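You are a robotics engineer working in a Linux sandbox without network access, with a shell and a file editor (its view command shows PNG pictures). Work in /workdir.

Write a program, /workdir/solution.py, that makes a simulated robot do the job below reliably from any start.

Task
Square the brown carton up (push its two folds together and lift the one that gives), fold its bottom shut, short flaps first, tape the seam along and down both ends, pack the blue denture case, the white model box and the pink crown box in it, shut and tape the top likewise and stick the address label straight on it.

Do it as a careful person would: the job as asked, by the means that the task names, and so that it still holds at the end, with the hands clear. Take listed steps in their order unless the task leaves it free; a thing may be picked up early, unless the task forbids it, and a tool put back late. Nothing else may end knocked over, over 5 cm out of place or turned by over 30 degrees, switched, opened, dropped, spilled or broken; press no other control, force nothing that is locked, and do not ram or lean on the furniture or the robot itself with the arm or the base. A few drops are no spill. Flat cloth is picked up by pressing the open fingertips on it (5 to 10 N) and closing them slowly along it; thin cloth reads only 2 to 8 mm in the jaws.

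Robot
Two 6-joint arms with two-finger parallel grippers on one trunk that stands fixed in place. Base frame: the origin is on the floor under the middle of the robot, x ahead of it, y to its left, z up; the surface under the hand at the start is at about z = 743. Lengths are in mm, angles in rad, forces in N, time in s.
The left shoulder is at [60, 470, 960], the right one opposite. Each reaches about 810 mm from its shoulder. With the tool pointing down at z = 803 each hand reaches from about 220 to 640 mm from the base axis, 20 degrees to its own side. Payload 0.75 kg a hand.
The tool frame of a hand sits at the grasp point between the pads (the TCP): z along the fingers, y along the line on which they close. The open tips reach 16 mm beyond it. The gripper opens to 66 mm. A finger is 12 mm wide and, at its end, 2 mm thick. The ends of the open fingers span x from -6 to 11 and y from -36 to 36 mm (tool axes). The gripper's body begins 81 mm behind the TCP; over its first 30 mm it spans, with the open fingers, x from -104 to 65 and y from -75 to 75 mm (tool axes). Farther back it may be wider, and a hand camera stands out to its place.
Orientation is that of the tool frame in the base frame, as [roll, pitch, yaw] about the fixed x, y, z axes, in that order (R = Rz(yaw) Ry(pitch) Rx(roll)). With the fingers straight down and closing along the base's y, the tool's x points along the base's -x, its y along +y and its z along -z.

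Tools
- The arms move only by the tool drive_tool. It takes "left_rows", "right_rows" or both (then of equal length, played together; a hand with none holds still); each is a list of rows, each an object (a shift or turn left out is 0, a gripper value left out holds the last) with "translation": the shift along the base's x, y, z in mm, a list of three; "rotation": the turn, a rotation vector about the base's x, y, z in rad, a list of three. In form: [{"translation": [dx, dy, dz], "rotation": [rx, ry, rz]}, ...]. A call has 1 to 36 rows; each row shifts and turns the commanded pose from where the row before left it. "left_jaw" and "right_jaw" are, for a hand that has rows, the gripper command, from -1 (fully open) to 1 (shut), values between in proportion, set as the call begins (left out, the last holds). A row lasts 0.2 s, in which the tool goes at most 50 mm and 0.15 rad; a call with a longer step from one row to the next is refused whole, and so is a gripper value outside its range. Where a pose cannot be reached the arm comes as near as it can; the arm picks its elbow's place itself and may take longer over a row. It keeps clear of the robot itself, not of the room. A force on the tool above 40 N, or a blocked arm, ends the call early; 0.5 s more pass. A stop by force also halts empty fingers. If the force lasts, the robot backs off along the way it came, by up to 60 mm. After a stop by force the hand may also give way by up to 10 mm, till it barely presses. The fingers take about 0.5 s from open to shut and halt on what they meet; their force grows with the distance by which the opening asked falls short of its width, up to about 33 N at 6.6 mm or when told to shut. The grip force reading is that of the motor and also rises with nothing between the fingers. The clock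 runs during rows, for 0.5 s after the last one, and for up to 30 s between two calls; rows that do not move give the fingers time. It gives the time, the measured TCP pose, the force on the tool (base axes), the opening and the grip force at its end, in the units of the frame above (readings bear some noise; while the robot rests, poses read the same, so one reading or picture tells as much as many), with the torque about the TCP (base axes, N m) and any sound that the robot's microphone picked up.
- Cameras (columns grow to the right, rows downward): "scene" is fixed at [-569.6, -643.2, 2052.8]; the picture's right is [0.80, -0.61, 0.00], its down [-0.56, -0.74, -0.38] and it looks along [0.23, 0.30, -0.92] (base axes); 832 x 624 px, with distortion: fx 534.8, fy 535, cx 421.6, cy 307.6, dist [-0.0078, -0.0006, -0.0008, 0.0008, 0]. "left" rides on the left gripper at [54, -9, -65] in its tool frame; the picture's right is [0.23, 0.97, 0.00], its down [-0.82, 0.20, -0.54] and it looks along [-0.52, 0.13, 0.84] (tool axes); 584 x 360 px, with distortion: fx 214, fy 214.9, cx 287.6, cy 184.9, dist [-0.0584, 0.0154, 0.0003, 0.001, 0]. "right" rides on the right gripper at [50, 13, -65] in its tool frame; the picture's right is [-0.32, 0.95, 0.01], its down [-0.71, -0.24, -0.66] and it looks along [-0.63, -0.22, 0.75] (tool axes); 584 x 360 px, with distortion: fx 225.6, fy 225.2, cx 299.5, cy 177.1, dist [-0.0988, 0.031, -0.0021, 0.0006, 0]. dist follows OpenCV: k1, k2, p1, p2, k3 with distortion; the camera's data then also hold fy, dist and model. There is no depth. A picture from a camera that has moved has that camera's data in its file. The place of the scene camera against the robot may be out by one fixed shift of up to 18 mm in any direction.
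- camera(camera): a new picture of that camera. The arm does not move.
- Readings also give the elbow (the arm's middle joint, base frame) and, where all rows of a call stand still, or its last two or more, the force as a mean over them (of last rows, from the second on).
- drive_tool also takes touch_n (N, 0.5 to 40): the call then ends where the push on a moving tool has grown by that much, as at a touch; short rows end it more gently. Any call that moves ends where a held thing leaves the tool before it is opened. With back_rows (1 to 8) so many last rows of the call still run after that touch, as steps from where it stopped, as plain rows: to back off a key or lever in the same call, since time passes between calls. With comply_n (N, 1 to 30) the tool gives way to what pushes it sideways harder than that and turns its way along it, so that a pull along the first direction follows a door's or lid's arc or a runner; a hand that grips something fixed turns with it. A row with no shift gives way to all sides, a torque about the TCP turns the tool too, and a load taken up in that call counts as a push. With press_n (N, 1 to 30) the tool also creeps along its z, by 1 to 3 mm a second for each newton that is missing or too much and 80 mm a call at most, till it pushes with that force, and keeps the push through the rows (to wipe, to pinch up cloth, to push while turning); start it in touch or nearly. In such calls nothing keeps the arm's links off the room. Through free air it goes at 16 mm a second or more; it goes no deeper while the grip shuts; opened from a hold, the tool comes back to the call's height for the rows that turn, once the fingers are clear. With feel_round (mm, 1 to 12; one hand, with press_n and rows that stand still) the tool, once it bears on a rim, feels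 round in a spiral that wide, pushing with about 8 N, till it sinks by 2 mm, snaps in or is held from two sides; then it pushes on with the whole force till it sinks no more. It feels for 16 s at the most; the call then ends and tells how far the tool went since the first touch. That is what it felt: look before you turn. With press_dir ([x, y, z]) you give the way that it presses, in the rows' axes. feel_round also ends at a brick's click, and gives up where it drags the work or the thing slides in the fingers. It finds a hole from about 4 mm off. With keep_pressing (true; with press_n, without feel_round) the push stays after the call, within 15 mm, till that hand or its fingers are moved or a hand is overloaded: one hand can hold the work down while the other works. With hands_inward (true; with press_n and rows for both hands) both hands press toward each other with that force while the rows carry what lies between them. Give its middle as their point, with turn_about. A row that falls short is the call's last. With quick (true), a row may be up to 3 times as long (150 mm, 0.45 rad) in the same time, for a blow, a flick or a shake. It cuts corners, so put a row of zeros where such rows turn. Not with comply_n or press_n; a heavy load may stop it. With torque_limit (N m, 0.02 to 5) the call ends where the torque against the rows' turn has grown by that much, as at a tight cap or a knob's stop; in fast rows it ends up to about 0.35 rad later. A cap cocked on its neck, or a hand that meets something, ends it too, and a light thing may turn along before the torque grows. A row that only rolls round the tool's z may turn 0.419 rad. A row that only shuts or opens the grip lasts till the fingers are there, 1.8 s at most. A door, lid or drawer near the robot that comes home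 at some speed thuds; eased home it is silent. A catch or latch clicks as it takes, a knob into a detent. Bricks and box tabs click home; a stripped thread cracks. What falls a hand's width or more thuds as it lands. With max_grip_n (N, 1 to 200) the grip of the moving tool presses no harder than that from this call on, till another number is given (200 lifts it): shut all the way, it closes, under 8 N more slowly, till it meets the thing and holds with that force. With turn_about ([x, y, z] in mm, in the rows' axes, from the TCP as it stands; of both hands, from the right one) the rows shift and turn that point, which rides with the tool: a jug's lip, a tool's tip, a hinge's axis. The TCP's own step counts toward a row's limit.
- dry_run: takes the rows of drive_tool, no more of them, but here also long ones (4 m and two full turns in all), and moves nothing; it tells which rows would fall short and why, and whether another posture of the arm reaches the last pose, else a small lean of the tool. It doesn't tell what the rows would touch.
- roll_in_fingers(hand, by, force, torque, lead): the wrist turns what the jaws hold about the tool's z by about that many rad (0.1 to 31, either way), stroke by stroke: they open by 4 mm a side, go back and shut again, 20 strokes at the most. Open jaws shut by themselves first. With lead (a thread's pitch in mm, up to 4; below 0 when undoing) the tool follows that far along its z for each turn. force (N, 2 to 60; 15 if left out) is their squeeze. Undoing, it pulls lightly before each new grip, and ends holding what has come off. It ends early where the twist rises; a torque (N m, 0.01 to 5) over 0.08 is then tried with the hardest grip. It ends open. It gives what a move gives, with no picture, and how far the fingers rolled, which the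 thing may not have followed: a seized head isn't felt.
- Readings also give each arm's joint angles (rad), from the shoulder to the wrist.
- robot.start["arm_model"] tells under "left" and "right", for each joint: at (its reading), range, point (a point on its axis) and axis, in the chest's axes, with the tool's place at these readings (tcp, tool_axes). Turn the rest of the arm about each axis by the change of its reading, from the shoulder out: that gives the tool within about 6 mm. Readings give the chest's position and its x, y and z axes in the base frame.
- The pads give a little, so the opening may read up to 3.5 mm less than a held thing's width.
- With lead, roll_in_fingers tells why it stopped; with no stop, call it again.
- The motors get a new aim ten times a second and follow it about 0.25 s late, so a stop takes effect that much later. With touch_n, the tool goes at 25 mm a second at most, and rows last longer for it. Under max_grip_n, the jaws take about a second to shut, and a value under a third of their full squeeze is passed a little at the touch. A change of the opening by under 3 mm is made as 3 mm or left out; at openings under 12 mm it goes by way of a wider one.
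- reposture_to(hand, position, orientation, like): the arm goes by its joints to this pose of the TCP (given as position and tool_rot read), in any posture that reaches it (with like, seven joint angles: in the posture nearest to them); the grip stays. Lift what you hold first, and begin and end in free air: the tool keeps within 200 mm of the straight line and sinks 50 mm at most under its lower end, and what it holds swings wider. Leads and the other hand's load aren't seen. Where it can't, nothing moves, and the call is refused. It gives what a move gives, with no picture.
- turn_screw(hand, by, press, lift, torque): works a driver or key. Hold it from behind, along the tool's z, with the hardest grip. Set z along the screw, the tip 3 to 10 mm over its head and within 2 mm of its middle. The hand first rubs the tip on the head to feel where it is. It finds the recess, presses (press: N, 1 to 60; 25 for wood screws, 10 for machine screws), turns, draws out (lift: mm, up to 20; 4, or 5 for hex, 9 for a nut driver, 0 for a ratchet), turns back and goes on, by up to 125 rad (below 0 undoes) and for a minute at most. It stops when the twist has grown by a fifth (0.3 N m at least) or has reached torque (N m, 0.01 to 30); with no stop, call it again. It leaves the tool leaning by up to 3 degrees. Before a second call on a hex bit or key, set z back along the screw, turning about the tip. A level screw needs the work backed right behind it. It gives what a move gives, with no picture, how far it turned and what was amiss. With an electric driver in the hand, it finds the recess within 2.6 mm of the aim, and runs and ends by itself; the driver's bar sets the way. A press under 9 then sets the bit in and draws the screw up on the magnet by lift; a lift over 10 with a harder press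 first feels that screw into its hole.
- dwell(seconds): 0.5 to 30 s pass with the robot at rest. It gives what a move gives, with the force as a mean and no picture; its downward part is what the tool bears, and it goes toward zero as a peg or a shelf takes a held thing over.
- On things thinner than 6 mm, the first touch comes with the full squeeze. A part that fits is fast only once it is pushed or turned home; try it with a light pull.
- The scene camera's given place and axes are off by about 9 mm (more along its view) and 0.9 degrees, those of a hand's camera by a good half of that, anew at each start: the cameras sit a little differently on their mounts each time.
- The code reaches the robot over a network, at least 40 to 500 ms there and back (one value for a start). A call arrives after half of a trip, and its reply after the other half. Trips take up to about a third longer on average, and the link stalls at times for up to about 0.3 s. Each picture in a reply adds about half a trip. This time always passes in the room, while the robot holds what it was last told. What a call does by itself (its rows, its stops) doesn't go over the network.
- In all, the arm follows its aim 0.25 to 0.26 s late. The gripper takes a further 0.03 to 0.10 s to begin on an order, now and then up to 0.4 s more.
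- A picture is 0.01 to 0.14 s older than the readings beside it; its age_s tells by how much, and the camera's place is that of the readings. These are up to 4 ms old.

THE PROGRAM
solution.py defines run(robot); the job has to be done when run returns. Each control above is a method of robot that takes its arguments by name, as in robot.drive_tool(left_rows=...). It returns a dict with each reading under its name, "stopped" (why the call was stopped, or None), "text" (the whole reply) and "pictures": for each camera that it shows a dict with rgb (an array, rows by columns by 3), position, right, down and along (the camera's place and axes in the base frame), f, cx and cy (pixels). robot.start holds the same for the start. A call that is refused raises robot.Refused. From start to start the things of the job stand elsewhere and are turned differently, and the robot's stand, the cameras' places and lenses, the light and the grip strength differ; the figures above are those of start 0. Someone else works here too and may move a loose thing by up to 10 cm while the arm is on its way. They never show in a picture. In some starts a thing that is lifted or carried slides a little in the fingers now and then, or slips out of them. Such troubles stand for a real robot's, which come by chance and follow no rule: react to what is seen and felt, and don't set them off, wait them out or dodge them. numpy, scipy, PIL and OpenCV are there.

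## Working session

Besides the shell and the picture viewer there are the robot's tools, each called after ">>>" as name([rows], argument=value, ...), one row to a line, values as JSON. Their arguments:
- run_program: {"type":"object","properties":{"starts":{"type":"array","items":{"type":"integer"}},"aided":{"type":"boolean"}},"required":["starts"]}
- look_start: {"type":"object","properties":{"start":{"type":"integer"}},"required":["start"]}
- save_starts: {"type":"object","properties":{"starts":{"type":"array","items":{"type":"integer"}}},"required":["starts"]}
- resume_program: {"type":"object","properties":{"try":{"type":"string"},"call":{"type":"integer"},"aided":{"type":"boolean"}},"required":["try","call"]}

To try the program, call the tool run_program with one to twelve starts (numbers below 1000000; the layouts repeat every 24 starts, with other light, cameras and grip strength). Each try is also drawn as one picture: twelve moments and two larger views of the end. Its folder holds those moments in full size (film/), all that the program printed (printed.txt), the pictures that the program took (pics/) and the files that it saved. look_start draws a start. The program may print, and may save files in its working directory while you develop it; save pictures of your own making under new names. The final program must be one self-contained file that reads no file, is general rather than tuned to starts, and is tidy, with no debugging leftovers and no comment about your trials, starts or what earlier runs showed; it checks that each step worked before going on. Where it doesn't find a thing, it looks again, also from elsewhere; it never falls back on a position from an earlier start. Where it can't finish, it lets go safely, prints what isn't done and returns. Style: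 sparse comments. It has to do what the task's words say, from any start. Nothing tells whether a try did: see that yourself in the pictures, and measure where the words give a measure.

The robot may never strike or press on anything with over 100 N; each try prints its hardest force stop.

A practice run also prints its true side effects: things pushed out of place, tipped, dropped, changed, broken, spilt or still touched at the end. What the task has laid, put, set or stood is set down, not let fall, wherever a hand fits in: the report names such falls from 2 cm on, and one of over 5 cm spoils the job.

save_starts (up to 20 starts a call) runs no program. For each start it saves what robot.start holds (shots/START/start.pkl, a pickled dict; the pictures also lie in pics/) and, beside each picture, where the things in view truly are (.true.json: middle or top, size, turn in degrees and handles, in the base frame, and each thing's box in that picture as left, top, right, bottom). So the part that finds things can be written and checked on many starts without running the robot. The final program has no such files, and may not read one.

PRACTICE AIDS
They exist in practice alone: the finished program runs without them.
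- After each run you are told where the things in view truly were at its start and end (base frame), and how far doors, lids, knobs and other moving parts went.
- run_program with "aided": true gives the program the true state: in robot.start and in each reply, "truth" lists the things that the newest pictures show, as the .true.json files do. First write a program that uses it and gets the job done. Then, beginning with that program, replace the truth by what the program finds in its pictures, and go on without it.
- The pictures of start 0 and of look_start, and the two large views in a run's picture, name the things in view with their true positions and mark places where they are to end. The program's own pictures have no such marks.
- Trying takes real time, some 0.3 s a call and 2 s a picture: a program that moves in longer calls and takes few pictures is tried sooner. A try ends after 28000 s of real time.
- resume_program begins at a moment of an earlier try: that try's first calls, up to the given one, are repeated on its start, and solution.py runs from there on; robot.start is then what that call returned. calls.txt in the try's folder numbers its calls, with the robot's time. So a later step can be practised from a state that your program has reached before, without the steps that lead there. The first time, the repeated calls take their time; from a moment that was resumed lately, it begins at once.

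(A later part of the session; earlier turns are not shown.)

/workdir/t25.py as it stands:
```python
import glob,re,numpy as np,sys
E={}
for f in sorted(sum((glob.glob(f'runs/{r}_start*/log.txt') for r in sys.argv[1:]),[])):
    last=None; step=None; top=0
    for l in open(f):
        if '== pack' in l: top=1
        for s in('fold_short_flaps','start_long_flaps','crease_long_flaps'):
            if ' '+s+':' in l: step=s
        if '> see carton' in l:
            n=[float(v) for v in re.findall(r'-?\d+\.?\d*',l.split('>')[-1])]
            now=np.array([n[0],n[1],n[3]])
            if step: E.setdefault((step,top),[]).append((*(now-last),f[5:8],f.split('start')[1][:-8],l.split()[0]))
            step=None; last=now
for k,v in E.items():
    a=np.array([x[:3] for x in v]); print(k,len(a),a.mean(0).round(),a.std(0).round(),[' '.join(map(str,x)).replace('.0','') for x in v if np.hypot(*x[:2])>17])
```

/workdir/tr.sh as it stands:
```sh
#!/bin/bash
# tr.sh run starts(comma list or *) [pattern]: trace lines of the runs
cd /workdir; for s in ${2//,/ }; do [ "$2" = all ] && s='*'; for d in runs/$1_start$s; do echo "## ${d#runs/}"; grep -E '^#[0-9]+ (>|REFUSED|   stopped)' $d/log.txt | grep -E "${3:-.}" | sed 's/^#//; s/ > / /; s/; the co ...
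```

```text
truly, parts that move: brown carton left top flap turns from 90 (shut) to 0 (open) degrees: 0 at the start, 0 to 100.4 on the way, 89.9 at the end; brown carton back bottom flap turns from 90 (shut) to 0 (open) degrees: 0 at the start, -0.5 to 90.4 on the way, 90 at the end; brown carton front bottom flap turns from 90 (shut) to 0 (open) degrees: 0 at the start, -0.1 to 90.3 on the way, 90 at the end; brown carton left bottom flap turns from 90 (shut) to 0 (open) degrees: 0 at the start, 0 to 101.9 on the way, 89.7 at the end; brown carton front top flap turns from 90 (shut) to 0 (open) degrees: 0 at the start, -1.3 to 90.4 on the way, 90.2 at the end; brown carton right bottom flap turns from 90 (shut) to 0 (open) degrees: -0 at the start, -0 to 107.9 on the way, 89.7 at the end; brown carton back wall turns from 90 (shut) to 0 (open) degrees: 178 at the start, 45 to 178 on the way, 90.8 at the end; brown carton left wall turns from 90 (shut) to 0 (open) degrees: 2 at the start, 2 to 135 on the way, 89.2 at the end
Setback: out of reach.

start 252: the program ran to its end; ended at 2001 s after 1076 calls; force stops 0; side effects: none; picture: runs/099_start252/film.png
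truly, at the start (base frame, mm): brown carton middle [368.0, -175.0, 743.0], turned -96.0 degrees; blue denture case middle [336.0, 65.0, 761.0], turned 77.0 degrees; brown carton inside top [329.0, -171.0, 815.0], turned -96.0 degrees; white model box middle [419.0, 30.0, 764.0], turned -26.0 degrees; pink crown box middle [536.0, -181.0, 754.0], turned -62.0 degrees; address label middle [528.0, -30.0, 817.0], turned -87.0 degrees; brown carton back top flap middle [434.0, -323.0, 752.0], turned to 0.0 degrees (shut 90.0, open 0.0); brown carton back wall middle [353.0, -314.0, 752.0], turned to 178.0 degrees (shut 90.0, open 0.0); brown carton left bottom flap middle [294.0, -137.0, 749.0], turned to 0.0 degrees (shut 90.0, open 0.0); brown carton left wall middle [371.0, -145.0, 749.0], turned to 2.0 degrees (shut 90.0, open 0.0); label feeder middle [554.0, -28.0, 779.0], turned -87.0 degrees; brown carton back bottom flap middle [272.0, -305.0, 752.0], turned to 0.0 degrees (shut 90.0, open 0.0); brown carton left top flap middle [448.0, -154.0, 749.0], turned to 0.0 degrees (shut 90.0, open 0.0); brown carton front bottom flap middle [287.0, -166.0, 743.0], turned to 0.0 degrees (shut 90.0, open 0.0); red tape gun middle [436.0, -565.0, 770.0], turned -19.0 degrees; brown carton front top flap middle [449.0, -184.0, 743.0], turned to 0.0 degrees (shut 90.0, open 0.0)
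truly, at the end (base frame, mm): brown carton middle [449.0, -164.0, 789.0], turned -92.0 degrees; address label middle [402.0, -162.0, 836.0], turned 178.0 degrees; blue felt cone middle [239.0, -567.0, 758.0], turned 79.0 degrees; red tape gun middle [440.0, -562.0, 770.0], turned -18.0 degrees; black brush wheel middle [297.0, -627.0, 747.0], turned 78.0 degrees; white felt cone middle [183.0, -618.0, 766.0], turned 72.0 degrees; brown carton right top flap middle [375.0, -228.0, 831.0], turned to 89.9 degrees (shut 90.0, open 0.0); brown carton right wall middle [374.0, -264.0, 789.0], turned to 89.6 degrees (shut 90.0, open 0.0); yellow mop wheel middle [292.0, -703.0, 747.0], turned 107.0 degrees; grey felt cone middle [198.0, -710.0, 762.0], turned 78.0 degrees; blue upper cast middle [593.0, 368.0, 835.0], turned -151.0 degrees; brown carton back top flap middle [341.0, -162.0, 834.0], turned to 90.2 degrees (shut 90.0, open 0.0); pink upper denture middle [590.0, 373.0, 809.0], turned -150.0 degrees; brown carton front top flap middle [413.0, -163.0, 834.0], turned to 90.3 degrees (shut 90.0, open 0.0); articulator top plate middle [603.0, 349.0, 853.0], turned -150.0 degrees; cracked brown lower denture middle [590.0, 373.0, 791.0], turned -150.0 degrees
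truly, parts that move: brown carton back top flap turns from 90 (shut) to 0 (open) degrees: 0 at the start, -2.1 to 90.3 on the way, 90.2 at the end; brown carton back wall turns from 90 (shut) to 0 (open) degrees: 178 at the start, 45 to 178 on the way, 90.4 at the end; brown carton left bottom flap turns from 90 (shut) to 0 (open) degrees: 0 at the start, 0 to 116.6 on the way, 89.7 at the end; brown carton left wall turns from 90 (shut) to 0 (open) degrees: 2 at the start, 2 to 135 on the way, 89.6 at the end; brown carton back bottom flap turns from 90 (shut) to 0 (open) degrees: 0 at the start, 0 to 90.4 on the way, 90 at the end; brown carton left top flap turns from 90 (shut) to 0 (open) degrees: 0 at the start, 0 to 103.9 on the way, 89.9 at the end; brown carton front bottom flap turns from 90 (shut) to 0 (open) degrees: 0 at the start, -0.2 to 90.3 on the way, 90 at the end; brown carton front top flap turns from 90 (shut) to 0 (open) degrees: 0 at the start, -1.3 to 90.4 on the way, 90.3 at the end
Setback: the white model box is not where it was.

start 253: the program ran to its end; ended at 2170 s after 1106 calls; force stops 0; side effects: none; picture: runs/099_start253/film.png
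truly, at the start (base frame, mm): brown carton middle [396.0, -99.0, 744.0], turned -95.0 degrees; blue denture case middle [324.0, 156.0, 762.0], turned -49.0 degrees; brown carton inside top [356.0, -96.0, 816.0], turned -95.0 degrees; white model box middle [588.0, -5.0, 764.0], turned 161.0 degrees; pink crown box middle [394.0, 100.0, 754.0], turned 79.0 degrees; address label middle [599.0, 110.0, 818.0], turned -95.0 degrees; brown carton left bottom flap middle [321.0, -63.0, 751.0], turned to 0.0 degrees (shut 90.0, open 0.0); brown carton front bottom flap middle [315.0, -93.0, 744.0], turned to 0.0 degrees (shut 90.0, open 0.0); brown carton left wall middle [398.0, -69.0, 751.0], turned to 2.0 degrees (shut 90.0, open 0.0); brown carton back bottom flap middle [303.0, -232.0, 753.0], turned to 0.0 degrees (shut 90.0, open 0.0); brown carton back wall middle [385.0, -239.0, 753.0], turned to 178.0 degrees (shut 90.0, open 0.0); brown carton left top flap middle [476.0, -75.0, 751.0], turned to 0.0 degrees (shut 90.0, open 0.0); brown carton front top flap middle [477.0, -106.0, 744.0], turned to 0.0 degrees (shut 90.0, open 0.0); brown carton back top flap middle [466.0, -245.0, 753.0], turned to 0.0 degrees (shut 90.0, open 0.0); new pink lower denture middle [464.0, 309.0, 753.0], turned -82.0 degrees; red tape gun middle [403.0, -446.0, 771.0], turned -21.0 degrees
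truly, at the end (base frame, mm): brown carton middle [454.0, -112.0, 790.0], turned -84.0 degrees; address label middle [405.0, -117.0, 837.0], turned -174.0 degrees; blue felt cone middle [257.0, -499.0, 758.0], turned 60.0 degrees; blue upper cast middle [510.0, 475.0, 840.0], turned -89.0 degrees; red tape gun middle [399.0, -446.0, 771.0], turned -19.0 degrees; black brush wheel middle [328.0, -527.0, 748.0], turned 72.0 degrees; pink upper denture middle [504.0, 475.0, 813.0], turned -88.0 degrees; white felt cone middle [292.0, -601.0, 766.0], turned 142.0 degrees; articulator top plate middle [533.0, 476.0, 858.0], turned -88.0 degrees; brass thumb nut middle [565.0, 528.0, 863.0], turned -88.0 degrees; cracked brown lower denture middle [504.0, 475.0, 793.0], turned -88.0 degrees; grey felt cone middle [245.0, -613.0, 762.0], turned 97.0 degrees; brass thumb nut middle [568.0, 425.0, 863.0], turned -88.0 degrees; yellow mop wheel middle [344.0, -619.0, 748.0], turned 97.0 degrees; articulator frame middle [522.0, 475.0, 805.0], turned -88.0 degrees; brown carton right top flap middle [389.0, -186.0, 832.0], turned to 90.0 degrees (shut 90.0, open 0.0)
truly, parts that move: brown carton left bottom flap turns from 90 (shut) to 0 (open) degrees: 0 at the start, 0 to 105.6 on the way, 89.7 at the end; brown carton front bottom flap turns from 90 (shut) to 0 (open) degrees: 0 at the start, 0 to 90.3 on the way, 90 at the end; brown carton left wall turns from 90 (shut) to 0 (open) degrees: 2 at the start, 2 to 135 on the way, 89.2 at the end; brown carton back bottom flap turns from 90 (shut) to 0 (open) degrees: 0 at the start, -0.4 to 90.4 on the way, 90 at the end; brown carton back wall turns from 90 (shut) to 0 (open) degrees: 178 at the start, 45 to 178 on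 the way, 90.8 at the end; brown carton left top flap turns from 90 (shut) to 0 (open) degrees: 0 at the start, 0 to 94.5 on the way, 89.9 at the end; brown carton front top flap turns from 90 (shut) to 0 (open) degrees: 0 at the start, -0.6 to 90.3 on the way, 90.3 at the end; brown carton back top flap turns from 90 (shut) to 0 (open) degrees: 0 at the start, -1.5 to 90.3 on the way, 90.3 at the end

start 254: the program ran to its end; ended at 2536 s after 1123 calls; force stops 0; side effects: none; picture: runs/099_start254/film.png
truly, at the start (base frame, mm): brown carton middle [375.0, -84.0, 739.0], turned -71.0 degrees; blue denture case middle [284.0, 166.0, 756.0], turned -71.0 degrees; brown carton inside top [337.0, -97.0, 811.0], turned -71.0 degrees; white model box middle [403.0, 158.0, 760.0], turned 54.0 degrees; pink crown box middle [381.0, 52.0, 750.0], turned -152.0 degrees; address label middle [513.0, 159.0, 813.0], turned -86.0 degrees; brown carton left bottom flap middle [292.0, -81.0, 745.0], turned to 0.0 degrees (shut 90.0, open 0.0); brown carton front bottom flap middle [298.0, -111.0, 739.0], turned to 0.0 degrees (shut 90.0, open 0.0); brown carton left wall middle [365.0, -55.0, 745.0], turned to 2.0 degrees (shut 90.0, open 0.0); label feeder middle [539.0, 161.0, 775.0], turned -86.0 degrees; brown carton back bottom flap middle [344.0, -243.0, 748.0], turned to 0.0 degrees (shut 90.0, open 0.0); brown carton back wall middle [421.0, -216.0, 748.0], turned to 178.0 degrees (shut 90.0, open 0.0); new pink lower denture middle [398.0, 378.0, 747.0], turned -82.0 degrees; brown carton left top flap middle [438.0, -30.0, 745.0], turned to 0.0 degrees (shut 90.0, open 0.0); brown carton front top flap middle [451.0, -57.0,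 739.0], turned to 0.0 degrees (shut 90.0, open 0.0); brown carton right bottom flap middle [358.0, -270.0, 742.0], turned to -0.0 degrees (shut 90.0, open 0.0)
truly, at the end (base frame, mm): brown carton middle [450.0, -91.0, 785.0], turned -88.0 degrees; address label middle [404.0, -99.0, 832.0], turned -177.0 degrees; blue upper cast middle [408.0, 515.0, 829.0], turned -59.0 degrees; brass thumb nut middle [429.0, 584.0, 851.0], turned -59.0 degrees; articulator top plate middle [426.0, 525.0, 847.0], turned -59.0 degrees; brass thumb nut middle [479.0, 500.0, 851.0], turned -59.0 degrees; pink upper denture middle [403.0, 511.0, 804.0], turned -59.0 degrees; cracked brown lower denture middle [403.0, 511.0, 786.0], turned -59.0 degrees; blue felt cone middle [374.0, -504.0, 754.0], turned 127.0 degrees; white felt cone middle [406.0, -551.0, 762.0], turned 82.0 degrees; articulator frame middle [418.0, 520.0, 796.0], turned -59.0 degrees; new pink lower denture middle [398.0, 378.0, 747.0], turned -82.0 degrees; black brush wheel middle [446.0, -496.0, 743.0], turned 104.0 degrees; grey felt cone middle [393.0, -643.0, 758.0], turned 55.0 degrees; red tape gun middle [483.0, -377.0, 766.0], turned 4.0 degrees; yellow mop wheel middle [469.0, -600.0, 743.0], turned 88.0 degrees
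truly, parts that move: brown carton left bottom flap turns from 90 (shut) to 0 (open) degrees: 0 at the start, 0 to 103.7 on the way, 89.7 at the end; brown carton front bottom flap turns from 90 (shut) to 0 (open) degrees: 0 at the start, 0 to 90.3 on the way, 90 at the end; brown carton left wall turns from 90 (shut) to 0 (open) degrees: 2 at the start, 2 to 135 on the way, 89.3 at the end; brown carton back bottom flap turns from 90 (shut) to 0 (open) degrees: 0 at the start, 0 to 90.4 on the way, 90 at the end; brown carton back wall turns from 90 (shut) to 0 (open) degrees: 178 at the start, 45 to 178 on the way, 90.7 at the end; brown carton left top flap turns from 90 (shut) to 0 (open) degrees: 0 at the start, 0 to 103 on the way, 90 at the end; brown carton front top flap turns from 90 (shut) to 0 (open) degrees: 0 at the start, -1.4 to 90.4 on the way, 90.3 at the end; brown carton right bottom flap turns from 90 (shut) to 0 (open) degrees: -0 at the start, -0 to 104.1 on the way, 89.7 at the end

start 255: the program ran to its end; ended at 2127 s after 1002 calls; force stops 0; side effects: none; picture: runs/099_start255/film.png
truly, at the start (base frame, mm): brown carton middle [373.0, 12.0, 732.0], turned -69.0 degrees; blue denture case middle [344.0, 216.0, 749.0], turned -64.0 degrees; brown carton inside top [336.0, -3.0, 804.0], turned -69.0 degrees; white model box middle [245.0, 269.0, 753.0], turned 13.0 degrees; pink crown box middle [466.0, 278.0, 743.0], turned -89.0 degrees; address label middle [588.0, 300.0, 805.0], turned -80.0 degrees; brown carton left bottom flap middle [290.0, 12.0, 738.0], turned to 0.0 degrees (shut 90.0, open 0.0); brown carton front bottom flap middle [297.0, -18.0, 732.0], turned to 0.0 degrees (shut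 90.0, open 0.0); brown carton left wall middle [362.0, 40.0, 738.0], turned to 2.0 degrees (shut 90.0, open 0.0); brown carton back bottom flap middle [347.0, -148.0, 741.0], turned to 0.0 degrees (shut 90.0, open 0.0); brown carton left top flap middle [434.0, 68.0, 738.0], turned to 0.0 degrees (shut 90.0, open 0.0); brown carton front top flap middle [448.0, 41.0, 732.0], turned to 0.0 degrees (shut 90.0, open 0.0); brown carton back wall middle [423.0, -119.0, 741.0], turned to 178.0 degrees (shut 90.0, open 0.0); brown carton right bottom flap middle [362.0, -175.0, 734.0], turned to -0.0 degrees (shut 90.0, open 0.0); brass thumb nut middle [425.0, 576.0, 843.0], turned -84.0 degrees; brown carton right wall middle [434.0, -147.0, 734.0], turned to 2.0 degrees (shut 90.0, open 0.0)
truly, at the end (base frame, mm): brown carton middle [444.0, -82.0, 778.0], turned -79.0 degrees; address label middle [397.0, -93.0, 825.0], turned -169.0 degrees; pink upper denture middle [362.0, 618.0, 796.0], turned -84.0 degrees; cracked brown lower denture middle [362.0, 618.0, 778.0], turned -84.0 degrees; white felt cone middle [371.0, -464.0, 755.0], turned 141.0 degrees; new pink lower denture middle [378.0, 449.0, 740.0], turned -129.0 degrees; grey felt cone middle [404.0, -566.0, 751.0], turned 118.0 degrees; blue felt cone middle [429.0, -423.0, 747.0], turned 143.0 degrees; articulator frame middle [378.0, 620.0, 789.0], turned -84.0 degrees; black brush wheel middle [486.0, -414.0, 736.0], turned 98.0 degrees; yellow mop wheel middle [524.0, -492.0, 736.0], turned 98.0 degrees; brown carton right top flap middle [386.0, -161.0, 819.0], turned to 90.0 degrees (shut 90.0, open 0.0); brown carton right wall middle [393.0, -196.0, 778.0], turned to 89.4 degrees (shut 90.0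, open 0.0); orange towel middle [557.0, -620.0, 752.0], its own corners [[487.0, -554.0, 784.0], [454.0, -681.0, 766.0], [688.0, -691.0, 768.0], [677.0, -530.0, 779.0]], 36% lying open; red tape gun middle [503.0, -284.0, 759.0], turned 12.0 degrees; steel tray middle [561.0, -620.0, 741.0], turned -78.0 degrees
truly, parts that move: brown carton left bottom flap turns from 90 (shut) to 0 (open) degrees: 0 at the start, 0 to 116.9 on the way, 89.7 at the end; brown carton front bottom flap turns from 90 (shut) to 0 (open) degrees: 0 at the start, -1.5 to 90.3 on the way, 90 at the end; brown carton left wall turns from 90 (shut) to 0 (open) degrees: 2 at the start, 2 to 135 on the way, 89.4 at the end; brown carton back bottom flap turns from 90 (shut) to 0 (open) degrees: 0 at the start, 0 to 90.3 on the way, 90 at the end; brown carton left top flap turns from 90 (shut) to 0 (open) degrees: 0 at the start, 0 to 104.3 on the way, 90 at the end; brown carton front top flap turns from 90 (shut) to 0 (open) degrees: 0 at the start, 0 to 90.4 on the way, 90.3 at the end; brown carton back wall turns from 90 (shut) to 0 (open) degrees: 178 at the start, 45 to 178 on the way, 90.6 at the end; brown carton right bottom flap turns from 90 (shut) to 0 (open) degrees: -0 at the start, -0 to 91.6 on the way, 89.7 at the end
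Setback: the pink crown box is not where it was.

start 256: the program ran to its end; ended at 1787 s after 941 calls; force stops 0; side effects: none; picture: runs/099_start256/film.png
truly, at the start (base frame, mm): brown carton middle [393.0, -145.0, 749.0], turned -85.0 degrees; blue denture case middle [353.0, 67.0, 766.0], turned -87.0 degrees; brown carton inside top [354.0, -149.0, 821.0], turned -85.0 degrees; white model box middle [448.0, 70.0, 770.0], turned -159.0 degrees; pink crown box middle [371.0, -17.0, 760.0], turned 180.0 degrees; address label middle [628.0, 91.0, 823.0], turned -108.0 degrees; brown carton back wall middle [405.0, -285.0, 758.0], turned to 178.0 degrees (shut 90.0, open 0.0); brown carton back bottom flap middle [324.0, -292.0, 758.0], turned to 0.0 degrees (shut 90.0, open 0.0); brown carton right wall middle [408.0, -315.0, 752.0], turned to 2.0 degrees (shut 90.0, open 0.0); brown carton right bottom flap middle [330.0, -321.0, 752.0], turned to -0.0 degrees (shut 90.0, open 0.0); brown carton back top flap middle [486.0, -278.0, 758.0], turned to 0.0 degrees (shut 90.0, open 0.0); brown carton right top flap middle [485.0, -308.0, 752.0], turned to -0.0 degrees (shut 90.0, open 0.0); brown carton front bottom flap middle [312.0, -152.0, 749.0], turned to 0.0 degrees (shut 90.0, open 0.0); brown carton left wall middle [391.0, -115.0, 756.0], turned to 2.0 degrees (shut 90.0, open 0.0); brown carton left bottom flap middle [314.0, -122.0, 756.0], turned to 0.0 degrees (shut 90.0, open 0.0); brown carton front top flap middle [475.0, -139.0, 749.0], turned to 0.0 degrees (shut 90.0, open 0.0)
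truly, at the end (base frame, mm): brown carton middle [451.0, -97.0, 795.0], turned -88.0 degrees; address label middle [401.0, -102.0, 843.0], turned -178.0 degrees; blue upper cast middle [443.0, 437.0, 841.0], turned -81.0 degrees; brass thumb nut middle [490.0, 495.0, 864.0], turned -81.0 degrees; articulator top plate middle [465.0, 440.0, 860.0], turned -81.0 degrees; pink upper denture middle [438.0, 436.0, 816.0], turned -81.0 degrees; brass thumb nut middle [505.0, 396.0, 864.0], turned -81.0 degrees; cracked brown lower denture middle [438.0, 436.0, 797.0], turned -81.0 degrees; blue felt cone middle [399.0, -549.0, 764.0], turned 46.0 degrees; articulator frame middle [455.0, 439.0, 808.0], turned -81.0 degrees; white felt cone middle [375.0, -647.0, 771.0], turned 83.0 degrees; black brush wheel middle [462.0, -575.0, 753.0], turned 72.0 degrees; red scrap tray middle [443.0, 612.0, 758.0], turned -125.0 degrees; red tape gun middle [508.0, -468.0, 777.0], turned -9.0 degrees; grey felt cone middle [431.0, -674.0, 767.0], turned 60.0 degrees; new pink lower denture middle [457.0, 289.0, 757.0], turned -136.0 degrees
truly, parts that move: brown carton back wall turns from 90 (shut) to 0 (open) degrees: 178 at the start, 45 to 178 on the way, 90.6 at the end; brown carton back bottom flap turns from 90 (shut) to 0 (open) degrees: 0 at the start, 0 to 90.3 on the way, 90 at the end; brown carton right wall turns from 90 (shut) to 0 (open) degrees: 2 at the start, 2 to 135 on the way, 89.4 at the end; brown carton right bottom flap turns from 90 (shut) to 0 (open) degrees: -0 at the start, -0 to 105.5 on the way, 89.7 at the end; brown carton back top flap turns from 90 (shut) to 0 (open) degrees: 0 at the start, -1.5 to 90.3 on the way, 90.3 at the end; brown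 carton right top flap turns from 90 (shut) to 0 (open) degrees: -0 at the start, -0 to 103.3 on the way, 90 at the end; brown carton front bottom flap turns from 90 (shut) to 0 (open) degrees: 0 at the start, 0 to 90.3 on the way, 90 at the end; brown carton left wall turns from 90 (shut) to 0 (open) degrees: 2 at the start, 2 to 135 on the way, 89.4 at the end

start 257: the program ran to its end; ended at 1828 s after 982 calls; force stops 0; side effects: none; picture: runs/099_start257/film.png
truly, at the start (base frame, mm): blue denture case middle [456.0, 142.0, 754.0], turned 13.0 degrees; brown carton inside top [417.0, -129.0, 807.0], turned -96.0 degrees; white model box middle [323.0, 106.0, 757.0], turned 2.0 degrees; pink crown box middle [459.0, 41.0, 746.0], turned -126.0 degrees; address label middle [571.0, 59.0, 809.0], turned -74.0 degrees; brown carton front bottom flap middle [375.0, -124.0, 736.0], turned to 0.0 degrees (shut 90.0, open 0.0); brown carton left bottom flap middle [382.0, -95.0, 742.0], turned to 0.0 degrees (shut 90.0, open 0.0); brown carton back bottom flap middle [360.0, -263.0, 744.0], turned to 0.0 degrees (shut 90.0, open 0.0); brown carton left wall middle [459.0, -103.0, 742.0], turned to 2.0 degrees (shut 90.0, open 0.0); brown carton back wall middle [441.0, -272.0, 744.0], turned to 178.0 degrees (shut 90.0, open 0.0); brown carton left top flap middle [536.0, -111.0, 742.0], turned to 0.0 degrees (shut 90.0, open 0.0); brown carton front top flap middle [537.0, -141.0, 736.0], turned to 0.0 degrees (shut 90.0, open 0.0); brown carton back top flap middle [522.0, -281.0, 744.0], turned to 0.0 degrees (shut 90.0, open 0.0); new pink lower denture middle [471.0, 300.0, 743.0], turned -137.0 degrees; label feeder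 middle [596.0, 66.0, 771.0], turned -74.0 degrees; red tape gun middle [481.0, -434.0, 763.0], turned -36.0 degrees
truly, at the end (base frame, mm): brown carton middle [444.0, -170.0, 781.0], turned -92.0 degrees; address label middle [393.0, -172.0, 829.0], turned 177.0 degrees; brass thumb nut middle [507.0, 527.0, 849.0], turned -46.0 degrees; blue upper cast middle [502.0, 454.0, 827.0], turned -46.0 degrees; blue felt cone middle [322.0, -563.0, 751.0], turned 78.0 degrees; articulator top plate middle [518.0, 469.0, 845.0], turned -46.0 degrees; white felt cone middle [280.0, -608.0, 758.0], turned 126.0 degrees; pink upper denture middle [498.0, 450.0, 801.0], turned -46.0 degrees; black brush wheel middle [388.0, -531.0, 740.0], turned 125.0 degrees; brown carton right top flap middle [369.0, -234.0, 823.0], turned to 90.0 degrees (shut 90.0, open 0.0); cracked brown lower denture middle [498.0, 450.0, 783.0], turned -46.0 degrees; brown carton right wall middle [368.0, -269.0, 781.0], turned to 89.6 degrees (shut 90.0, open 0.0); brass thumb nut middle [576.0, 456.0, 849.0], turned -46.0 degrees; grey felt cone middle [291.0, -665.0, 754.0], turned 53.0 degrees; red tape gun middle [483.0, -433.0, 763.0], turned -36.0 degrees; articulator frame middle [510.0, 462.0, 794.0], turned -46.0 degrees
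truly, parts that move: brown carton front bottom flap turns from 90 (shut) to 0 (open) degrees: 0 at the start, -0.5 to 90.3 on the way, 90 at the end; brown carton left bottom flap turns from 90 (shut) to 0 (open) degrees: 0 at the start, 0 to 113.7 on the way, 89.7 at the end; brown carton back bottom flap turns from 90 (shut) to 0 (open) degrees: 0 at the start, 0 to 90.4 on the way, 90 at the end; brown carton left wall turns from 90 (shut) to 0 (open) degrees: 2 at the start, 2 to 135 on the way, 89.6 at the end; brown carton back wall turns from 90 (shut) to 0 (open) degrees: 178 at the start, 45 to 178 on the way, 90.4 at the end; brown carton left top flap turns from 90 (shut) to 0 (open) degrees: 0 at the start, 0 to 102.1 on the way, 90 at the end; brown carton front top flap turns from 90 (shut) to 0 (open) degrees: 0 at the start, -0.2 to 90.4 on the way, 90.3 at the end; brown carton back top flap turns from 90 (shut) to 0 (open) degrees: 0 at the start, -2.4 to 90.3 on the way, 90.3 at the end
```

```bash
cd /workdir && export OMP_NUM_THREADS=1 && ./tr.sh 099 250 | cut -c1-200 | tail -60; python3 t25.py 099 | tail -30
```

```text
382 held [  3.   2.  -5. 117.  -0.   1.] 0.72 
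391 held [  2.   2.  -6. 118.   0.   1.] 0.69 
400 held [  2.   2.  -6. 121.   1.   1.] 0.74 
409 held [  2.   3.  -6. 140.   1.  -0.] 0.69 
418 held [ -0.   2.  -6. 138.   1.   0.] 0.69 
427 held [  0.   3.  -6. 134.   1.  -0.] 0.71 
434 c 398 -119 732 -81 1 90 90 90 90 0.69 
456 held [ -2.   2.  -6. 134.   1.   0.] 0.73 
457 lay 19 [48, 64, 40]
458 trouble a thing has slipped out of the right hand ['lay_gun', 'go', 'play', 'note', 'note']
467 see tape 534 -368 760 151 -2 1 0.08 []
470 see tape 534 -257 760 104 -1 2 0.10 []
501 see tape 468 -242 761 9 177 3 0.70 []
506 c 379 -74 732 -77 1 90 90 90 90 0.60 
512 bare
512 gun room -16
516 see tape 468 -241 758 10 177 3 0.75 []
517    stopped in row 1 (right hand): the force on the tool passed its limit at 40 N 
517 trouble stopped in row 1 (right hand): the force on the tool passed its limit at 40 N 
519 == tape cpu 116
519 turn to [460. -60.] -76 0
549 c 440 -59 732 -79 2 0 0 0 0 0.67 
549 == lay_on_side cpu 141
549 turn to [360. -40.] -94 -12
579 c 361 -37 732 -95 -1 1 0 1 -5 0.58 
579 == stand_upright cpu 163
579 pack blue  left 22 -1 1 17
584 c 361 -37 732 -94 -0 1 0 0 -5 0.60 
590 see blue 482 310 734 80 88 59 36 0.69 []
594 see blue 482 310 735 80 88 59 36 0.72 []
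600 picked blue denture case left [88. 59. 36.] 62.0 5
617 inside blue denture case [-42.  15.   6.] 0.6
618 pack white left 22 1 1 22
623 c 362 -37 732 -94 -0 0 1 0 -5 0.58 
628 see white 354 184 731 148 72 50 43 0.86 []
633 see white 363 193 732 146 72 50 43 -0.06 []
633 trouble the white model box is not where it was ['<lambda>', 'pack_box', 'pick_up', 'confirm']
640 c 361 -37 732 -94 -0 0 1 1 -5 0.57 
646 see white 425 255 731 147 74 50 43 0.90 []
646 pack white left 22 1 1 14
651 c 361 -37 732 -94 -0 0 1 0 -5 0.58 
657 see white 424 255 731 147 74 50 43 0.86 []
660 see white 424 255 731 147 74 50 43 0.86 []
662 picked white model box left [74. 50. 43.] 49.2 1
680 inside white model box [42. 19.  6.] 0.44
681 pack pink  left 22 -1.0 1 17
686 c 361 -37 732 -94 -1 0 1 1 -5 0.54 
691 see pink 493 217 734 79 41 34 24 0.85 []
697 see pink 493 217 733 79 41 34 24 0.85 []
700 picked pink crown box left [41. 34. 24.] 41.2 1
718 inside pink crown box [-48.  53.   6.] 0.67
719 == pack cpu 184
719 turn to slide [420. -60.] -75 -364 12
741 c 418 -59 732 -75 0 0 -0 0 -5 0.59 
741 == keep_in_reach cpu 192
765 c 419 -58 733 -74 1 54 59 1 -4 0.74 
804 c 425 -88 733 -67 3 74 70 43 15 0.34 
809 c 433 -96 733 -68 0 90 78 38 14 0.26 
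814 c 432 -96 734 -68 -0 90 77 39 19 0.30 
814 FAILED fold_flaps the carton is not to be seen ['fold_flaps:1713', 'locate_carton:1325', 'locate:1291']
('fold_short_flaps', 0) 12 [ 2. -6.  1.] [1. 5. 1.] []
('start_long_flaps', 0) 12 [-10. -38.  -4.] [ 5. 18.  1.] ['-15 -75 -6 099 246 #318', '-15 -49 -5 099 247 #271', '-11 -30 -4 099 248 #256', '-14 -45 -4 099 249 #272', '1 -33 -4 099 250 #269', '-8 -16 -3 099 251 #277', '-12 -34 -4 099 252 #257', '-4 -22 -3 099 253 #257', '-16 -45 -5 099 254 #258', '-9 -39 -5 099 255 #271', '-10 -59 -5 099 256 #267']
('crease_long_flaps', 0) 12 [-2. -2. -3.] [2. 6. 1.] ['2 -17 -3 099 249 #290']
('fold_short_flaps', 1) 12 [ 2. -2. -0.] [1. 3. 1.] []
('start_long_flaps', 1) 12 [-16. -48.  -9.] [ 9. 13.  6.] ['-26 -65 -9 099 246 #743', '-16 -45 -7 099 247 #817', '-15 -34 -10 099 248 #917', '-12 -28 -7 099 249 #795', '6 -30 7 099 250 #804', '-17 -60 -10 099 251 #841', '-20 -48 -7 099 252 #760', '-18 -45 -13 099 253 #806', '-29 -66 -17 099 254 #812', '-11 -42 -9 099 255 #750', '-28 -64 -15 099 256 #659', '-12 -46 -9 099 257 #750']
('crease_long_flaps', 1) 11 [-1. -2. -2.] [1. 5. 0.] []
```

```bash
cd /workdir && export OMP_NUM_THREADS=1 && python3 t25.py 097 | cut -c1-400; diff src_dev_096/i_fold.py src/i_fold.py; cat lg.sh; ./lg.sh 099 246 280 318 | cut -c1-190
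```

```text
('fold_short_flaps', 0) 12 [ 2. -4.  1.] [1. 4. 1.] []
('start_long_flaps', 0) 12 [ 1. -2. -4.] [3. 4. 1.] []
('crease_long_flaps', 0) 12 [-4.  0. -3.] [2. 1. 1.] []
('fold_short_flaps', 1) 12 [ 3. -3. -1.] [1. 3. 0.] []
('start_long_flaps', 1) 12 [ -1. -12.  -4.] [ 5. 15.  3.] ['13 -39 5 097 224 #726', '-8 -49 -9 097 245 #879']
('crease_long_flaps', 1) 11 [-2.  0. -1.] [1. 1. 1.] []
65a66,72
> 
>         def leave(arm):
>             self.move({arm: pinch(22)[arm]}, pushes={arm: NONE})
>             self.jaws({arm: 20}, 2)
>             self.move({arm: pinch(22, 12, 0, 5)[arm]}, gaps={arm: 42}, hold=2)  # a finger that rubs the flap lifts the carton
>             self.move({arm: pinch(22, 62, 55, 5)[arm]}, 20)
> 
78,80c85
<         self.move({left: pinch(22)[left]}, pushes={left: NONE})
<         self.jaws({left: 20}, 2)
<         self.move({left: pinch(22, 100, 10)[left]}, 20)
---
>         leave(left)
86,88c91
<         self.move({right: pinch(22)[right]}, pushes={right: NONE})
<         self.jaws({right: 20}, 2)
<         self.move({right: pinch(22, 100, 10)[right]}, 20)
---
>         leave(right)
#!/bin/bash
# lg.sh run start from to : log lines of these calls
awk -v a=$3 -v b=$4 '{n=substr($1,2)+0; if(n>=a&&n<=b) print substr($0,2,170)}' /workdir/runs/$1_start$2/log.txt
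280 > see carton 382 -147 740 -83 1 58 62 -1 0 0.59 
281 start_long_flaps:1668 L tip -67,-72,112 lag 1,-0,-8 push 0,0,0 F 2,-0,4 w30
282 start_long_flaps:1668 R tip 80,178,316 lag 0,3,3 push 0,0,0 F 2,-5,0 w30
283 start_long_flaps:1668 R tip 37,186,310 lag -1,2,2 push 0,0,0 F 2,-7,-1 w30
284 start_long_flaps:1668 R tip 67,70,97 lag -1,2,7 push 0,0,0 F 1,-7,-2 w30
285 start_long_flaps:1669 L tip -72,-67,96 lag 2,-3,-8 push 0,0,0 F 0,-1,2 w30 R tip 71,65,82 lag -1,3,6 push 0,0,0 F -1,3,3 w30
286 start_long_flaps:1670 L tip -71,-67,88 lag 1,-1,-0 push 0,0,0 F 2,1,3 w30 R tip 71,68,86 lag -1,0,2 push 0,0,0 F 0,-3,-3 w30
287 start_long_flaps:1670 L tip -70,-70,85 lag -0,1,3 push 0,0,0 F -9,-4,-2 w30 R tip 71,70,89 lag -0,-1,-1 push 0,0,0 F 1,-3,-3 w30
288 start_long_flaps:1670 L tip -70,-69,85 lag -0,0,3 push 0,0,0 F -1,0,-4 w30 R tip 71,69,89 lag -0,-0,-1 push 0,0,0 F -0,4,2 w30
289 start_long_flaps:1671 L tip -71,-69,28 lag -0,-0,-1 push 0,0,0 F 1,1,3 w30 R tip 70,68,26 lag 1,1,1 push 0,0,0 F -0,0,3 w30
290 start_long_flaps:1672 L tip -68,-69,2 lag 2,0,1 push 0,0,-4 F 1,1,5 w30 R tip 65,68,0 lag 1,1,3 push 0,0,-4 F -0,1,6 w30
291 start_long_flaps:1674 L tip -68,-71,1 lag 2,-1,3 push 0,0,-4 F 10,5,0 w3 R tip 63,70,0 lag 3,2,4 push 0,0,-4 F -0,-9,1 w3
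292 start_long_flaps:1676 L tip -67,-70,3 lag 1,0,1 push 0,0,-4 F -7,-4,4 w5 R tip 62,67,0 lag 4,3,3 push 0,0,-4 F -2,6,2 w5
293 start_long_flaps:1676 L tip -67,-68,3 lag 1,-1,0 push 0,0,-4 F -5,-4,3 w6 R tip 63,67,1 lag 3,3,3 push 0,0,-4 F -2,5,2 w6
294 start_long_flaps:1676 L tip -68,-65,3 lag 2,-4,-1 push 0,0,-4 F -7,-4,4 w5 R tip 63,67,2 lag 3,2,1 push 0,0,-4 F -1,2,6 w5
295 leave:1663 L tip -68,-66,5 lag 2,-4,-1 push 0,0,0 F 9,6,-5 w3
296 leave:1664 L tip -67,-70,7 lag 1,-0,-3 push 0,0,0 F 9,5,-2 w20
297 leave:1665 L tip -67,-60,20 lag 2,-3,-9 push 0,0,0 F -6,-3,-2 w42
298 leave:1666 L tip -108,-29,95 lag 2,-1,-3 push 0,0,0 F -1,-1,-4 w42
299 start_long_flaps:1681 L tip -18,-76,64 lag 2,0,-6 push 0,0,0 F -11,-3,-2 w14
300 shove:1644 L tip -20,-40,50 lag 4,-10,-7 push -0,4,-3 F -10,-7,3 w13
301 shove:1650 L tip -20,-40,50 lag 4,-10,-7 push -0,3,-3 F -14,-7,1 w14
302 shove:1650 L tip -20,-40,50 lag 4,-10,-7 push -0,3,-3 F -7,-5,1 w13
303 shove:1650 L tip -19,-40,50 lag 4,-10,-8 push -0,3,-2 F -8,-4,-1 w14
304 shove:1644 L tip -17,-30,38 lag 2,-10,-13 push 0,2,-4 F 2,-0,9 w14
305 shove:1650 L tip -19,-28,32 lag 3,-12,-7 push 0,3,-6 F -3,-2,7 w14
306 shove:1644 L tip -19,-22,9 lag 3,-7,-2 push 0,0,-7 F 3,3,7 w15
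307 start_long_flaps:1685 L tip -74,-68,128 lag 1,-0,-8 push 0,0,0 F 11,2,1 w14
308 leave:1663 R tip 67,73,4 lag -1,-3,0 push 0,0,0 F -0,-4,3 w3
309 leave:1664 R tip 67,74,4 lag -1,-3,-0 push 0,0,0 F -1,-4,4 w19
310 leave:1665 R tip 69,64,10 lag -3,-2,2 push 0,0,0 F -1,7,-1 w42
311 leave:1666 R tip 107,29,88 lag -1,1,5 push 0,0,0 F 0,2,-4 w42
312 look:1280 L tip -161,-59,178 lag 1,-1,-4 push 0,0,0 F 1,-1,-4 w66
313 look:1280 R tip 111,148,241 lag -3,1,2 push 0,0,0 F 2,1,-1 w66
314 look:1280 R tip 142,149,268 lag -1,2,1 push 0,0,0 F 1,1,-2 w66
315 look:1280 R tip 84,-104,197 lag -3,1,3 push 0,0,0 F -0,0,-2 w66
318 > see carton 367 -222 740 -89 -1 84 89 38 20 0.63 
```

```bash
cd /workdir && cat exp/q1.py; ls runs/099_start246/*.pkl | tr '\n' ' ' | cut -c1-900; echo; cat src/b_arm.py | sed -n 150,379p
```

```text
def run(robot):
    global spy
    spy=Spy(robot,719); instrument()
    job,views,_=undump('/workdir/runs/097_start224/v694.pkl')
    job.put(job.carton,vec(403,-144,735.5,-80,0,80,80,44,22))
    for a in job.arms: a.read(robot.start); a.restart(); a.gap=a.width; a.adrift=False
    def st(*a): print(*a,spy.state())
    job.pictures(*job.arms); st('719')
    p0=Rig.play
    def play(s,tracks,pushes=None,gaps=None,hold=0,**o):
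        for a,t in tracks.items():
            for i in range(0,len(t),2): p0(s,{a:t[i:i+2]},pushes,gaps,0,**o); st(a.name,(s.carton.rim.inv()@(a.pose@(2.5,0,16))).round())
        return True
    Rig.play=play
    job.look(job.carton.x[:3]+UP*48,job.arms,370)
runs/099_start246/120.pkl runs/099_start246/178.pkl runs/099_start246/229.pkl runs/099_start246/260.pkl runs/099_start246/335.pkl runs/099_start246/354.pkl runs/099_start246/487.pkl runs/099_start246/517.pkl runs/099_start246/547.pkl runs/099_start246/661.pkl runs/099_start246/687.pkl runs/099_start246/760.pkl runs/099_start246/783.pkl runs/099_start246/926.pkl runs/099_start246/994.pkl runs/099_start246/997.pkl runs/099_start246/v125.pkl runs/099_start246/v128.pkl runs/099_start246/v145.pkl runs/099_start246/v148.pkl runs/099_start246/v153.pkl runs/099_start246/v159.pkl runs/099_start246/v175.pkl runs/099_start246/v178.pkl runs/099_start246/v183.pkl runs/099_start246/v196.pkl runs/099_start246/v229.pkl runs/099_start246/v255.pkl runs/099_start246/v260.pkl runs/099_start246/v280.pkl runs/099_start246/v318.pkl runs/099_start246/v335.pkl runs/099_start246/v354.pkl runs/099_start246/v358.pk

    def want(self, q, push):
        """The command that brings the joints to q, with allowance for sag, friction and the wanted push."""
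        step = q - self.goal_q
        self.way = np.clip(self.way + (step + self.give(q, push - self.push)) / rad(0.15), -1, 1)
        self.trim *= np.exp(-norm(step[:3]) / 0.6)
        self.goal_q, self.push = q, push
        extra = self.way * FRICTION + self.trim + self.give(q, push + UP * self.weight) - self.sag(q)
        return np.clip(q - self.offset + extra, Q_MIN - 0.02, Q_MAX + 0.02)

    def row(self, q, push):
        aim = self.fk(self.want(q, push))
        shift, spin = aim.p - self.aim.p, turn_of(aim.R @ self.aim.R.T)
        part = min(1, 49.5 / max(norm(shift), 1e-9), 0.148 / max(norm(spin), 1e-9))
        self.aim = self.aim.toward(aim, part)
        return {'translation': (shift * part).tolist(), 'rotation': (spin * part).tolist()}

    def correct(self):
        miss = self.goal_q - self.q
        far = abs(miss) > rad(vec(0.07, 0.07, 0.1, 0.15, 0.15, 0.4))
        way = np.where(far, np.sign(miss), self.way)
        self.trim += np.where(far, np.clip(miss, -0.05, 0.05), 0) - 0.15 * (way - self.way) * FRICTION
        self.way = way


def between(a, b, fine=1.0):
    """Postures from a (left out) to b, a row apart."""
    d = abs(b - a)
    rows = int(fine * max(d @ vec(600, 600, 450, 150, 200, 0) / 55, d.sum() / 0.2, d.max() / 0.12)) + 1
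    return list(np.linspace(a, b, rows + 1)[1:])


class Rig:
    """Moves the two arms and keeps them clear of the known things."""

    def __init__(self, robot):
        self.robot = robot
        self.left, self.right = self.arms = [Arm(name, robot.start) for name in ('left', 'right')]
        self.stopped, self.heard = None, ''
        self.things = {'stand': [STAND]}

    def other(self, arm):
        return self.right if arm is self.left else self.left

    def free_arms(self):
        return [arm for arm in self.arms if not len(arm.load)]

    def around(self, *but):
        return [thing for name, things in self.things.items() if name not in but for thing in things]

    def obstacles(self, arm):
        other = self.other(arm)
        return self.around() + [other.balls(other.q) * (1, 1, 1, 1.6)]

    def play(self, tracks, pushes=None, gaps=None, hold=0, **options):
        """Runs the arms along lists of postures. Tells whether they got through."""
        pushes, gaps = pushes or {}, gaps or {}
        arms = [a for a in self.arms if a in tracks or a in gaps or a in pushes]
        rows = max([len(t) for t in tracks.values()] + [1]) + hold
        for arm, gap in gaps.items():
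            arm.gap = gap
            options[arm.name + '_jaw'] = float(np.clip(1 - 2 * gap / OPEN, -1, 1))
        before = {a: a.push for a in arms}
        for first in range(0, rows, 36):
            for arm in arms:
                track = tracks.get(arm) or [arm.goal_q]
                change = pushes.get(arm, before[arm]) - before[arm]
                options[arm.name + '_rows'] = [
                    arm.row(track[min(i, len(track) - 1)], before[arm] + change * min(1, (i + 1) / min(3, rows)))
                    for i in range(first, min(first + 36, rows))]
            if not self.note(self.robot.drive_tool(**options), arms):
                return False
        return True

    def note(self, reply, moved):
        short = [arm for arm in moved if f'{arm.name} hand out of reach' in reply['text']]
        self.stopped = reply['stopped'] or ('out of reach' if short else None)
        self.heard += ''.join(line for line in reply['text'].splitlines() if line.startswith('heard'))
        for arm in self.arms:
            arm.read(reply)
        for arm in self.arms if reply['stopped'] else short:
            arm.restart()
        for arm in self.arms:
            if arm.width < arm.least_width:
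                arm.unload()
                raise Failed(f'a thing has slipped out of the {arm.name} hand')
        return not self.stopped

    def move(self, ways, step=35, spin=0.11, tries=3, **options):
        """Takes each arm along straight lines through its poses, in step with the other."""
        ways = {a: [a.goal] + (w if isinstance(w, list) else [w]) for a, w in ways.items()}
        tracks = {a: [] for a in ways}
        for leg in range(1, max(map(len, ways.values()), default=0)):
            ends = {a: w[leg - 1:leg + 1] for a, w in ways.items() if leg < len(w)}
            rows = max(a.steps_to(b, step, spin) for a, b in ends.values())
            for (arm, (a, b)), i in itertools.product(ends.items(), range(rows)):
                last = (tracks[arm] or [arm.goal_q])[-1]
                q = arm.ik(a.toward(b, (i + 1) / rows), last)
                if arm.room(q) < min(-0.04, arm.room(last)):
                    raise Failed(f'the {arm.name} arm does not reach {b.p.round()}')
                tracks[arm].append(q)
        if self.play(tracks, **options):
            return
        if 'left the tool' not in self.stopped or not tries:
            raise Failed(self.stopped)
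        self.move({arm: way[-1] for arm, way in ways.items()}, step, spin, tries - 1, **options)

    def route(self, arm, goal):
        """A chain of postures to the goal that stays clear of the things and of the other arm."""
        things = self.obstacles(arm)
        ends = [arm.goal_q, goal]
        at_ends = arm.gaps(ends, things)

        def free(qs):
            need = np.minimum((at_ends - 3 + 40 * cdist(qs, ends)).min(1), 18)
            return (arm.gaps(qs, things) > need).all() and min(map(arm.room, qs)) > -0.1

        if free(between(*ends, 2)):
            return ends
        random = np.random.default_rng(0)
        nodes = [arm.ik(arm.fk(q).ahead(-back).raised(up), q)
                 for q in ends for back, up in ((0, 70), (0, 160), (70, 0), (70, 90))]
        nodes += [q - vec(0, up, 0, 0, 0, 0) for q in ends + [sum(ends) / 2] for up in (0.15, 0.4)]
        for spread in (0, 0.25, 0.6):
            nodes += [q + spread * (random.normal(size=6) - vec(0, 1, 0, 0, 0, 0)) for q in np.linspace(*ends, 25) if spread]
            usable = ends + [q for q in nodes if free([q])]
            cost, sound = cdist(usable, usable, w=vec(4, 4, 3, 1, 1, 0.5)) + 0.2, set()
            while (before := shortest_path(cost, indices=0, return_predecessors=True)[1])[1] >= 0:
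                chain = [1]
                while chain[0]:
                    chain.insert(0, before[chain[0]])
                for i, j in zip(chain, chain[1:]):
                    if (i, j) not in sound and not free(between(usable[i], usable[j], 2)):
                        cost[i, j] = cost[j, i] = np.inf
                        break
                    sound.add((i, j))
                else:
                    return [usable[i] for i in chain]
        raise Failed(f'no free way for the {arm.name} arm')

    def hop(self, arm, q, splits=3):
        """Takes the arm to a posture by its joints, which also works with a straight wrist or elbow."""
        start = arm.goal_q
        want = arm.want(q, NONE)
        aim = arm.fk(want)
        try:
            reply = self.robot.reposture_to(hand=arm.name, position=aim.p.tolist(),
                                            orientation=Rotation.from_matrix(aim.R).as_euler('xyz').tolist(),
                                            like=np.insert(want * arm.signs, 2, 0).tolist())
        except self.robot.Refused:
            arm.goal_q = start
            if not splits:
                return self.play({arm: between(start, q)})
            return self.hop(arm, (start + q) / 2, splits - 1) and self.hop(arm, q, splits - 1)
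        arm.aim, arm.adrift = aim, False
        return self.note(reply, [arm])

    def go(self, arm, goal, gap=None):
        """Takes an arm through free air to a posture."""
        gaps = {} if gap in (None, arm.gap) else {arm: gap}
        arm.gap = gaps.get(arm, arm.gap)
        for _ in range(3):
            chain = self.route(arm, goal)
            track = chain[:1] + [q for a, b in zip(chain, chain[1:]) for q in between(a, b)]
            for straight, group in itertools.groupby(zip(track, track[1:]), lambda s: any(abs(q[4]) < 0.2 or q[2] < 0.28 for q in s)):
                part = [b for _, b in group]
                if straight:
                    stops = [q for q in part[:-1] if any(np.allclose(q, c) for c in chain)] + part[-1:]
                    through = (not gaps or self.jaws(gaps)) and all(self.hop(arm, q) for q in stops)
                else:
                    through = self.play({arm: part}, pushes={arm: NONE}, gaps=gaps, hold=3 * (bool(gaps) and len(part) < 4))
                gaps = {}
                if not through:
                    break
            if not self.stopped and (arm.adrift or norm(arm.lag) > 15):
                self.hop(arm, goal, 0)
            if norm(arm.pose.p - arm.fk(goal).p) < 25 and abs(arm.q - goal).max() < 0.8 and not self.stopped:
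                return
        raise Failed(f'the {arm.name} arm was held up on its way')

    def reach(self, ways, gap=None):
        """Takes each arm to the first of its poses, in a posture that suits the others."""
        plans = {arm: arm.plan(poses) for arm, poses in ways.items()}
        for arm, (_, track) in plans.items():
            if min(map(arm.room, track)) < -0.03:
                raise Failed(f'the work is out of reach of the {arm.name} arm')
        for arm, (_, track) in plans.items():
            self.go(arm, track[0], gap)

    def lift(self, height, *arms):
        """Raises the hands, and draws them back where they would get out of reach."""
        ways = {}
        for arm in arms or self.arms:
            options = [arm.goal.shifted(height * (UP + k * unit(arm.shoulder - arm.goal.p) * (1, 1, 0))) for k in (0, 0.3, 0.6)]
            options = [arm.ik(pose, arm.goal_q) for pose in options] + [arm.goal_q - vec(0, height / 400, 0, 0, 0, 0)]
            ways[arm] = arm.fk(max(options, key=lambda q: min(arm.room(q), q[4] * np.sign(arm.goal_q[4]) - 0.12, 0.03)))
        self.move(ways, 20, pushes=dict.fromkeys(ways, NONE))

    def back_off(self):
        """Stops pushing, parts empty fingers and raises the hands from wherever they have got to."""
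        for arm in self.arms:
            arm.goal_q, arm.trim = arm.q, np.zeros(6)
        for arm in self.free_arms():
            arm.unload()
        self.play({}, pushes=dict.fromkeys(self.arms, NONE), hold=3, gaps={arm: max(arm.gap, 40) for arm in self.free_arms()})
        self.lift(110)

    def settle(self, *arms, within=1.2, tries=3):
        for _ in range(tries):
            off = [a for a in arms if norm(a.lag) > within or a.pose.angle_to(a.goal) > 0.01 * within]
            if not off:
                break
            for arm in off:
                arm.correct()
            self.play({a: [a.goal_q] for a in off})

    def jaws(self, gaps, hold=3, **options):
        return self.play({}, gaps=gaps, hold=hold, **options)

    def press(self, pushes, hold=2):
        return self.play({}, pushes=pushes, hold=hold)

    def bear_down(self, most, *arms):
        """Presses harder until the hands are down at their goals."""
        for _ in range(3):
            high = [arm for arm in arms or self.arms if arm.lag[2] < -1 and arm.push[2] > -most]
            if high and not self.stopped:
                self.press({arm: vec(*arm.push[:2], max(arm.push[2] + arm.lag[2] / arm.spring(arm.goal_q, UP)[2], -most))
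                            for arm in high}, 1)
```

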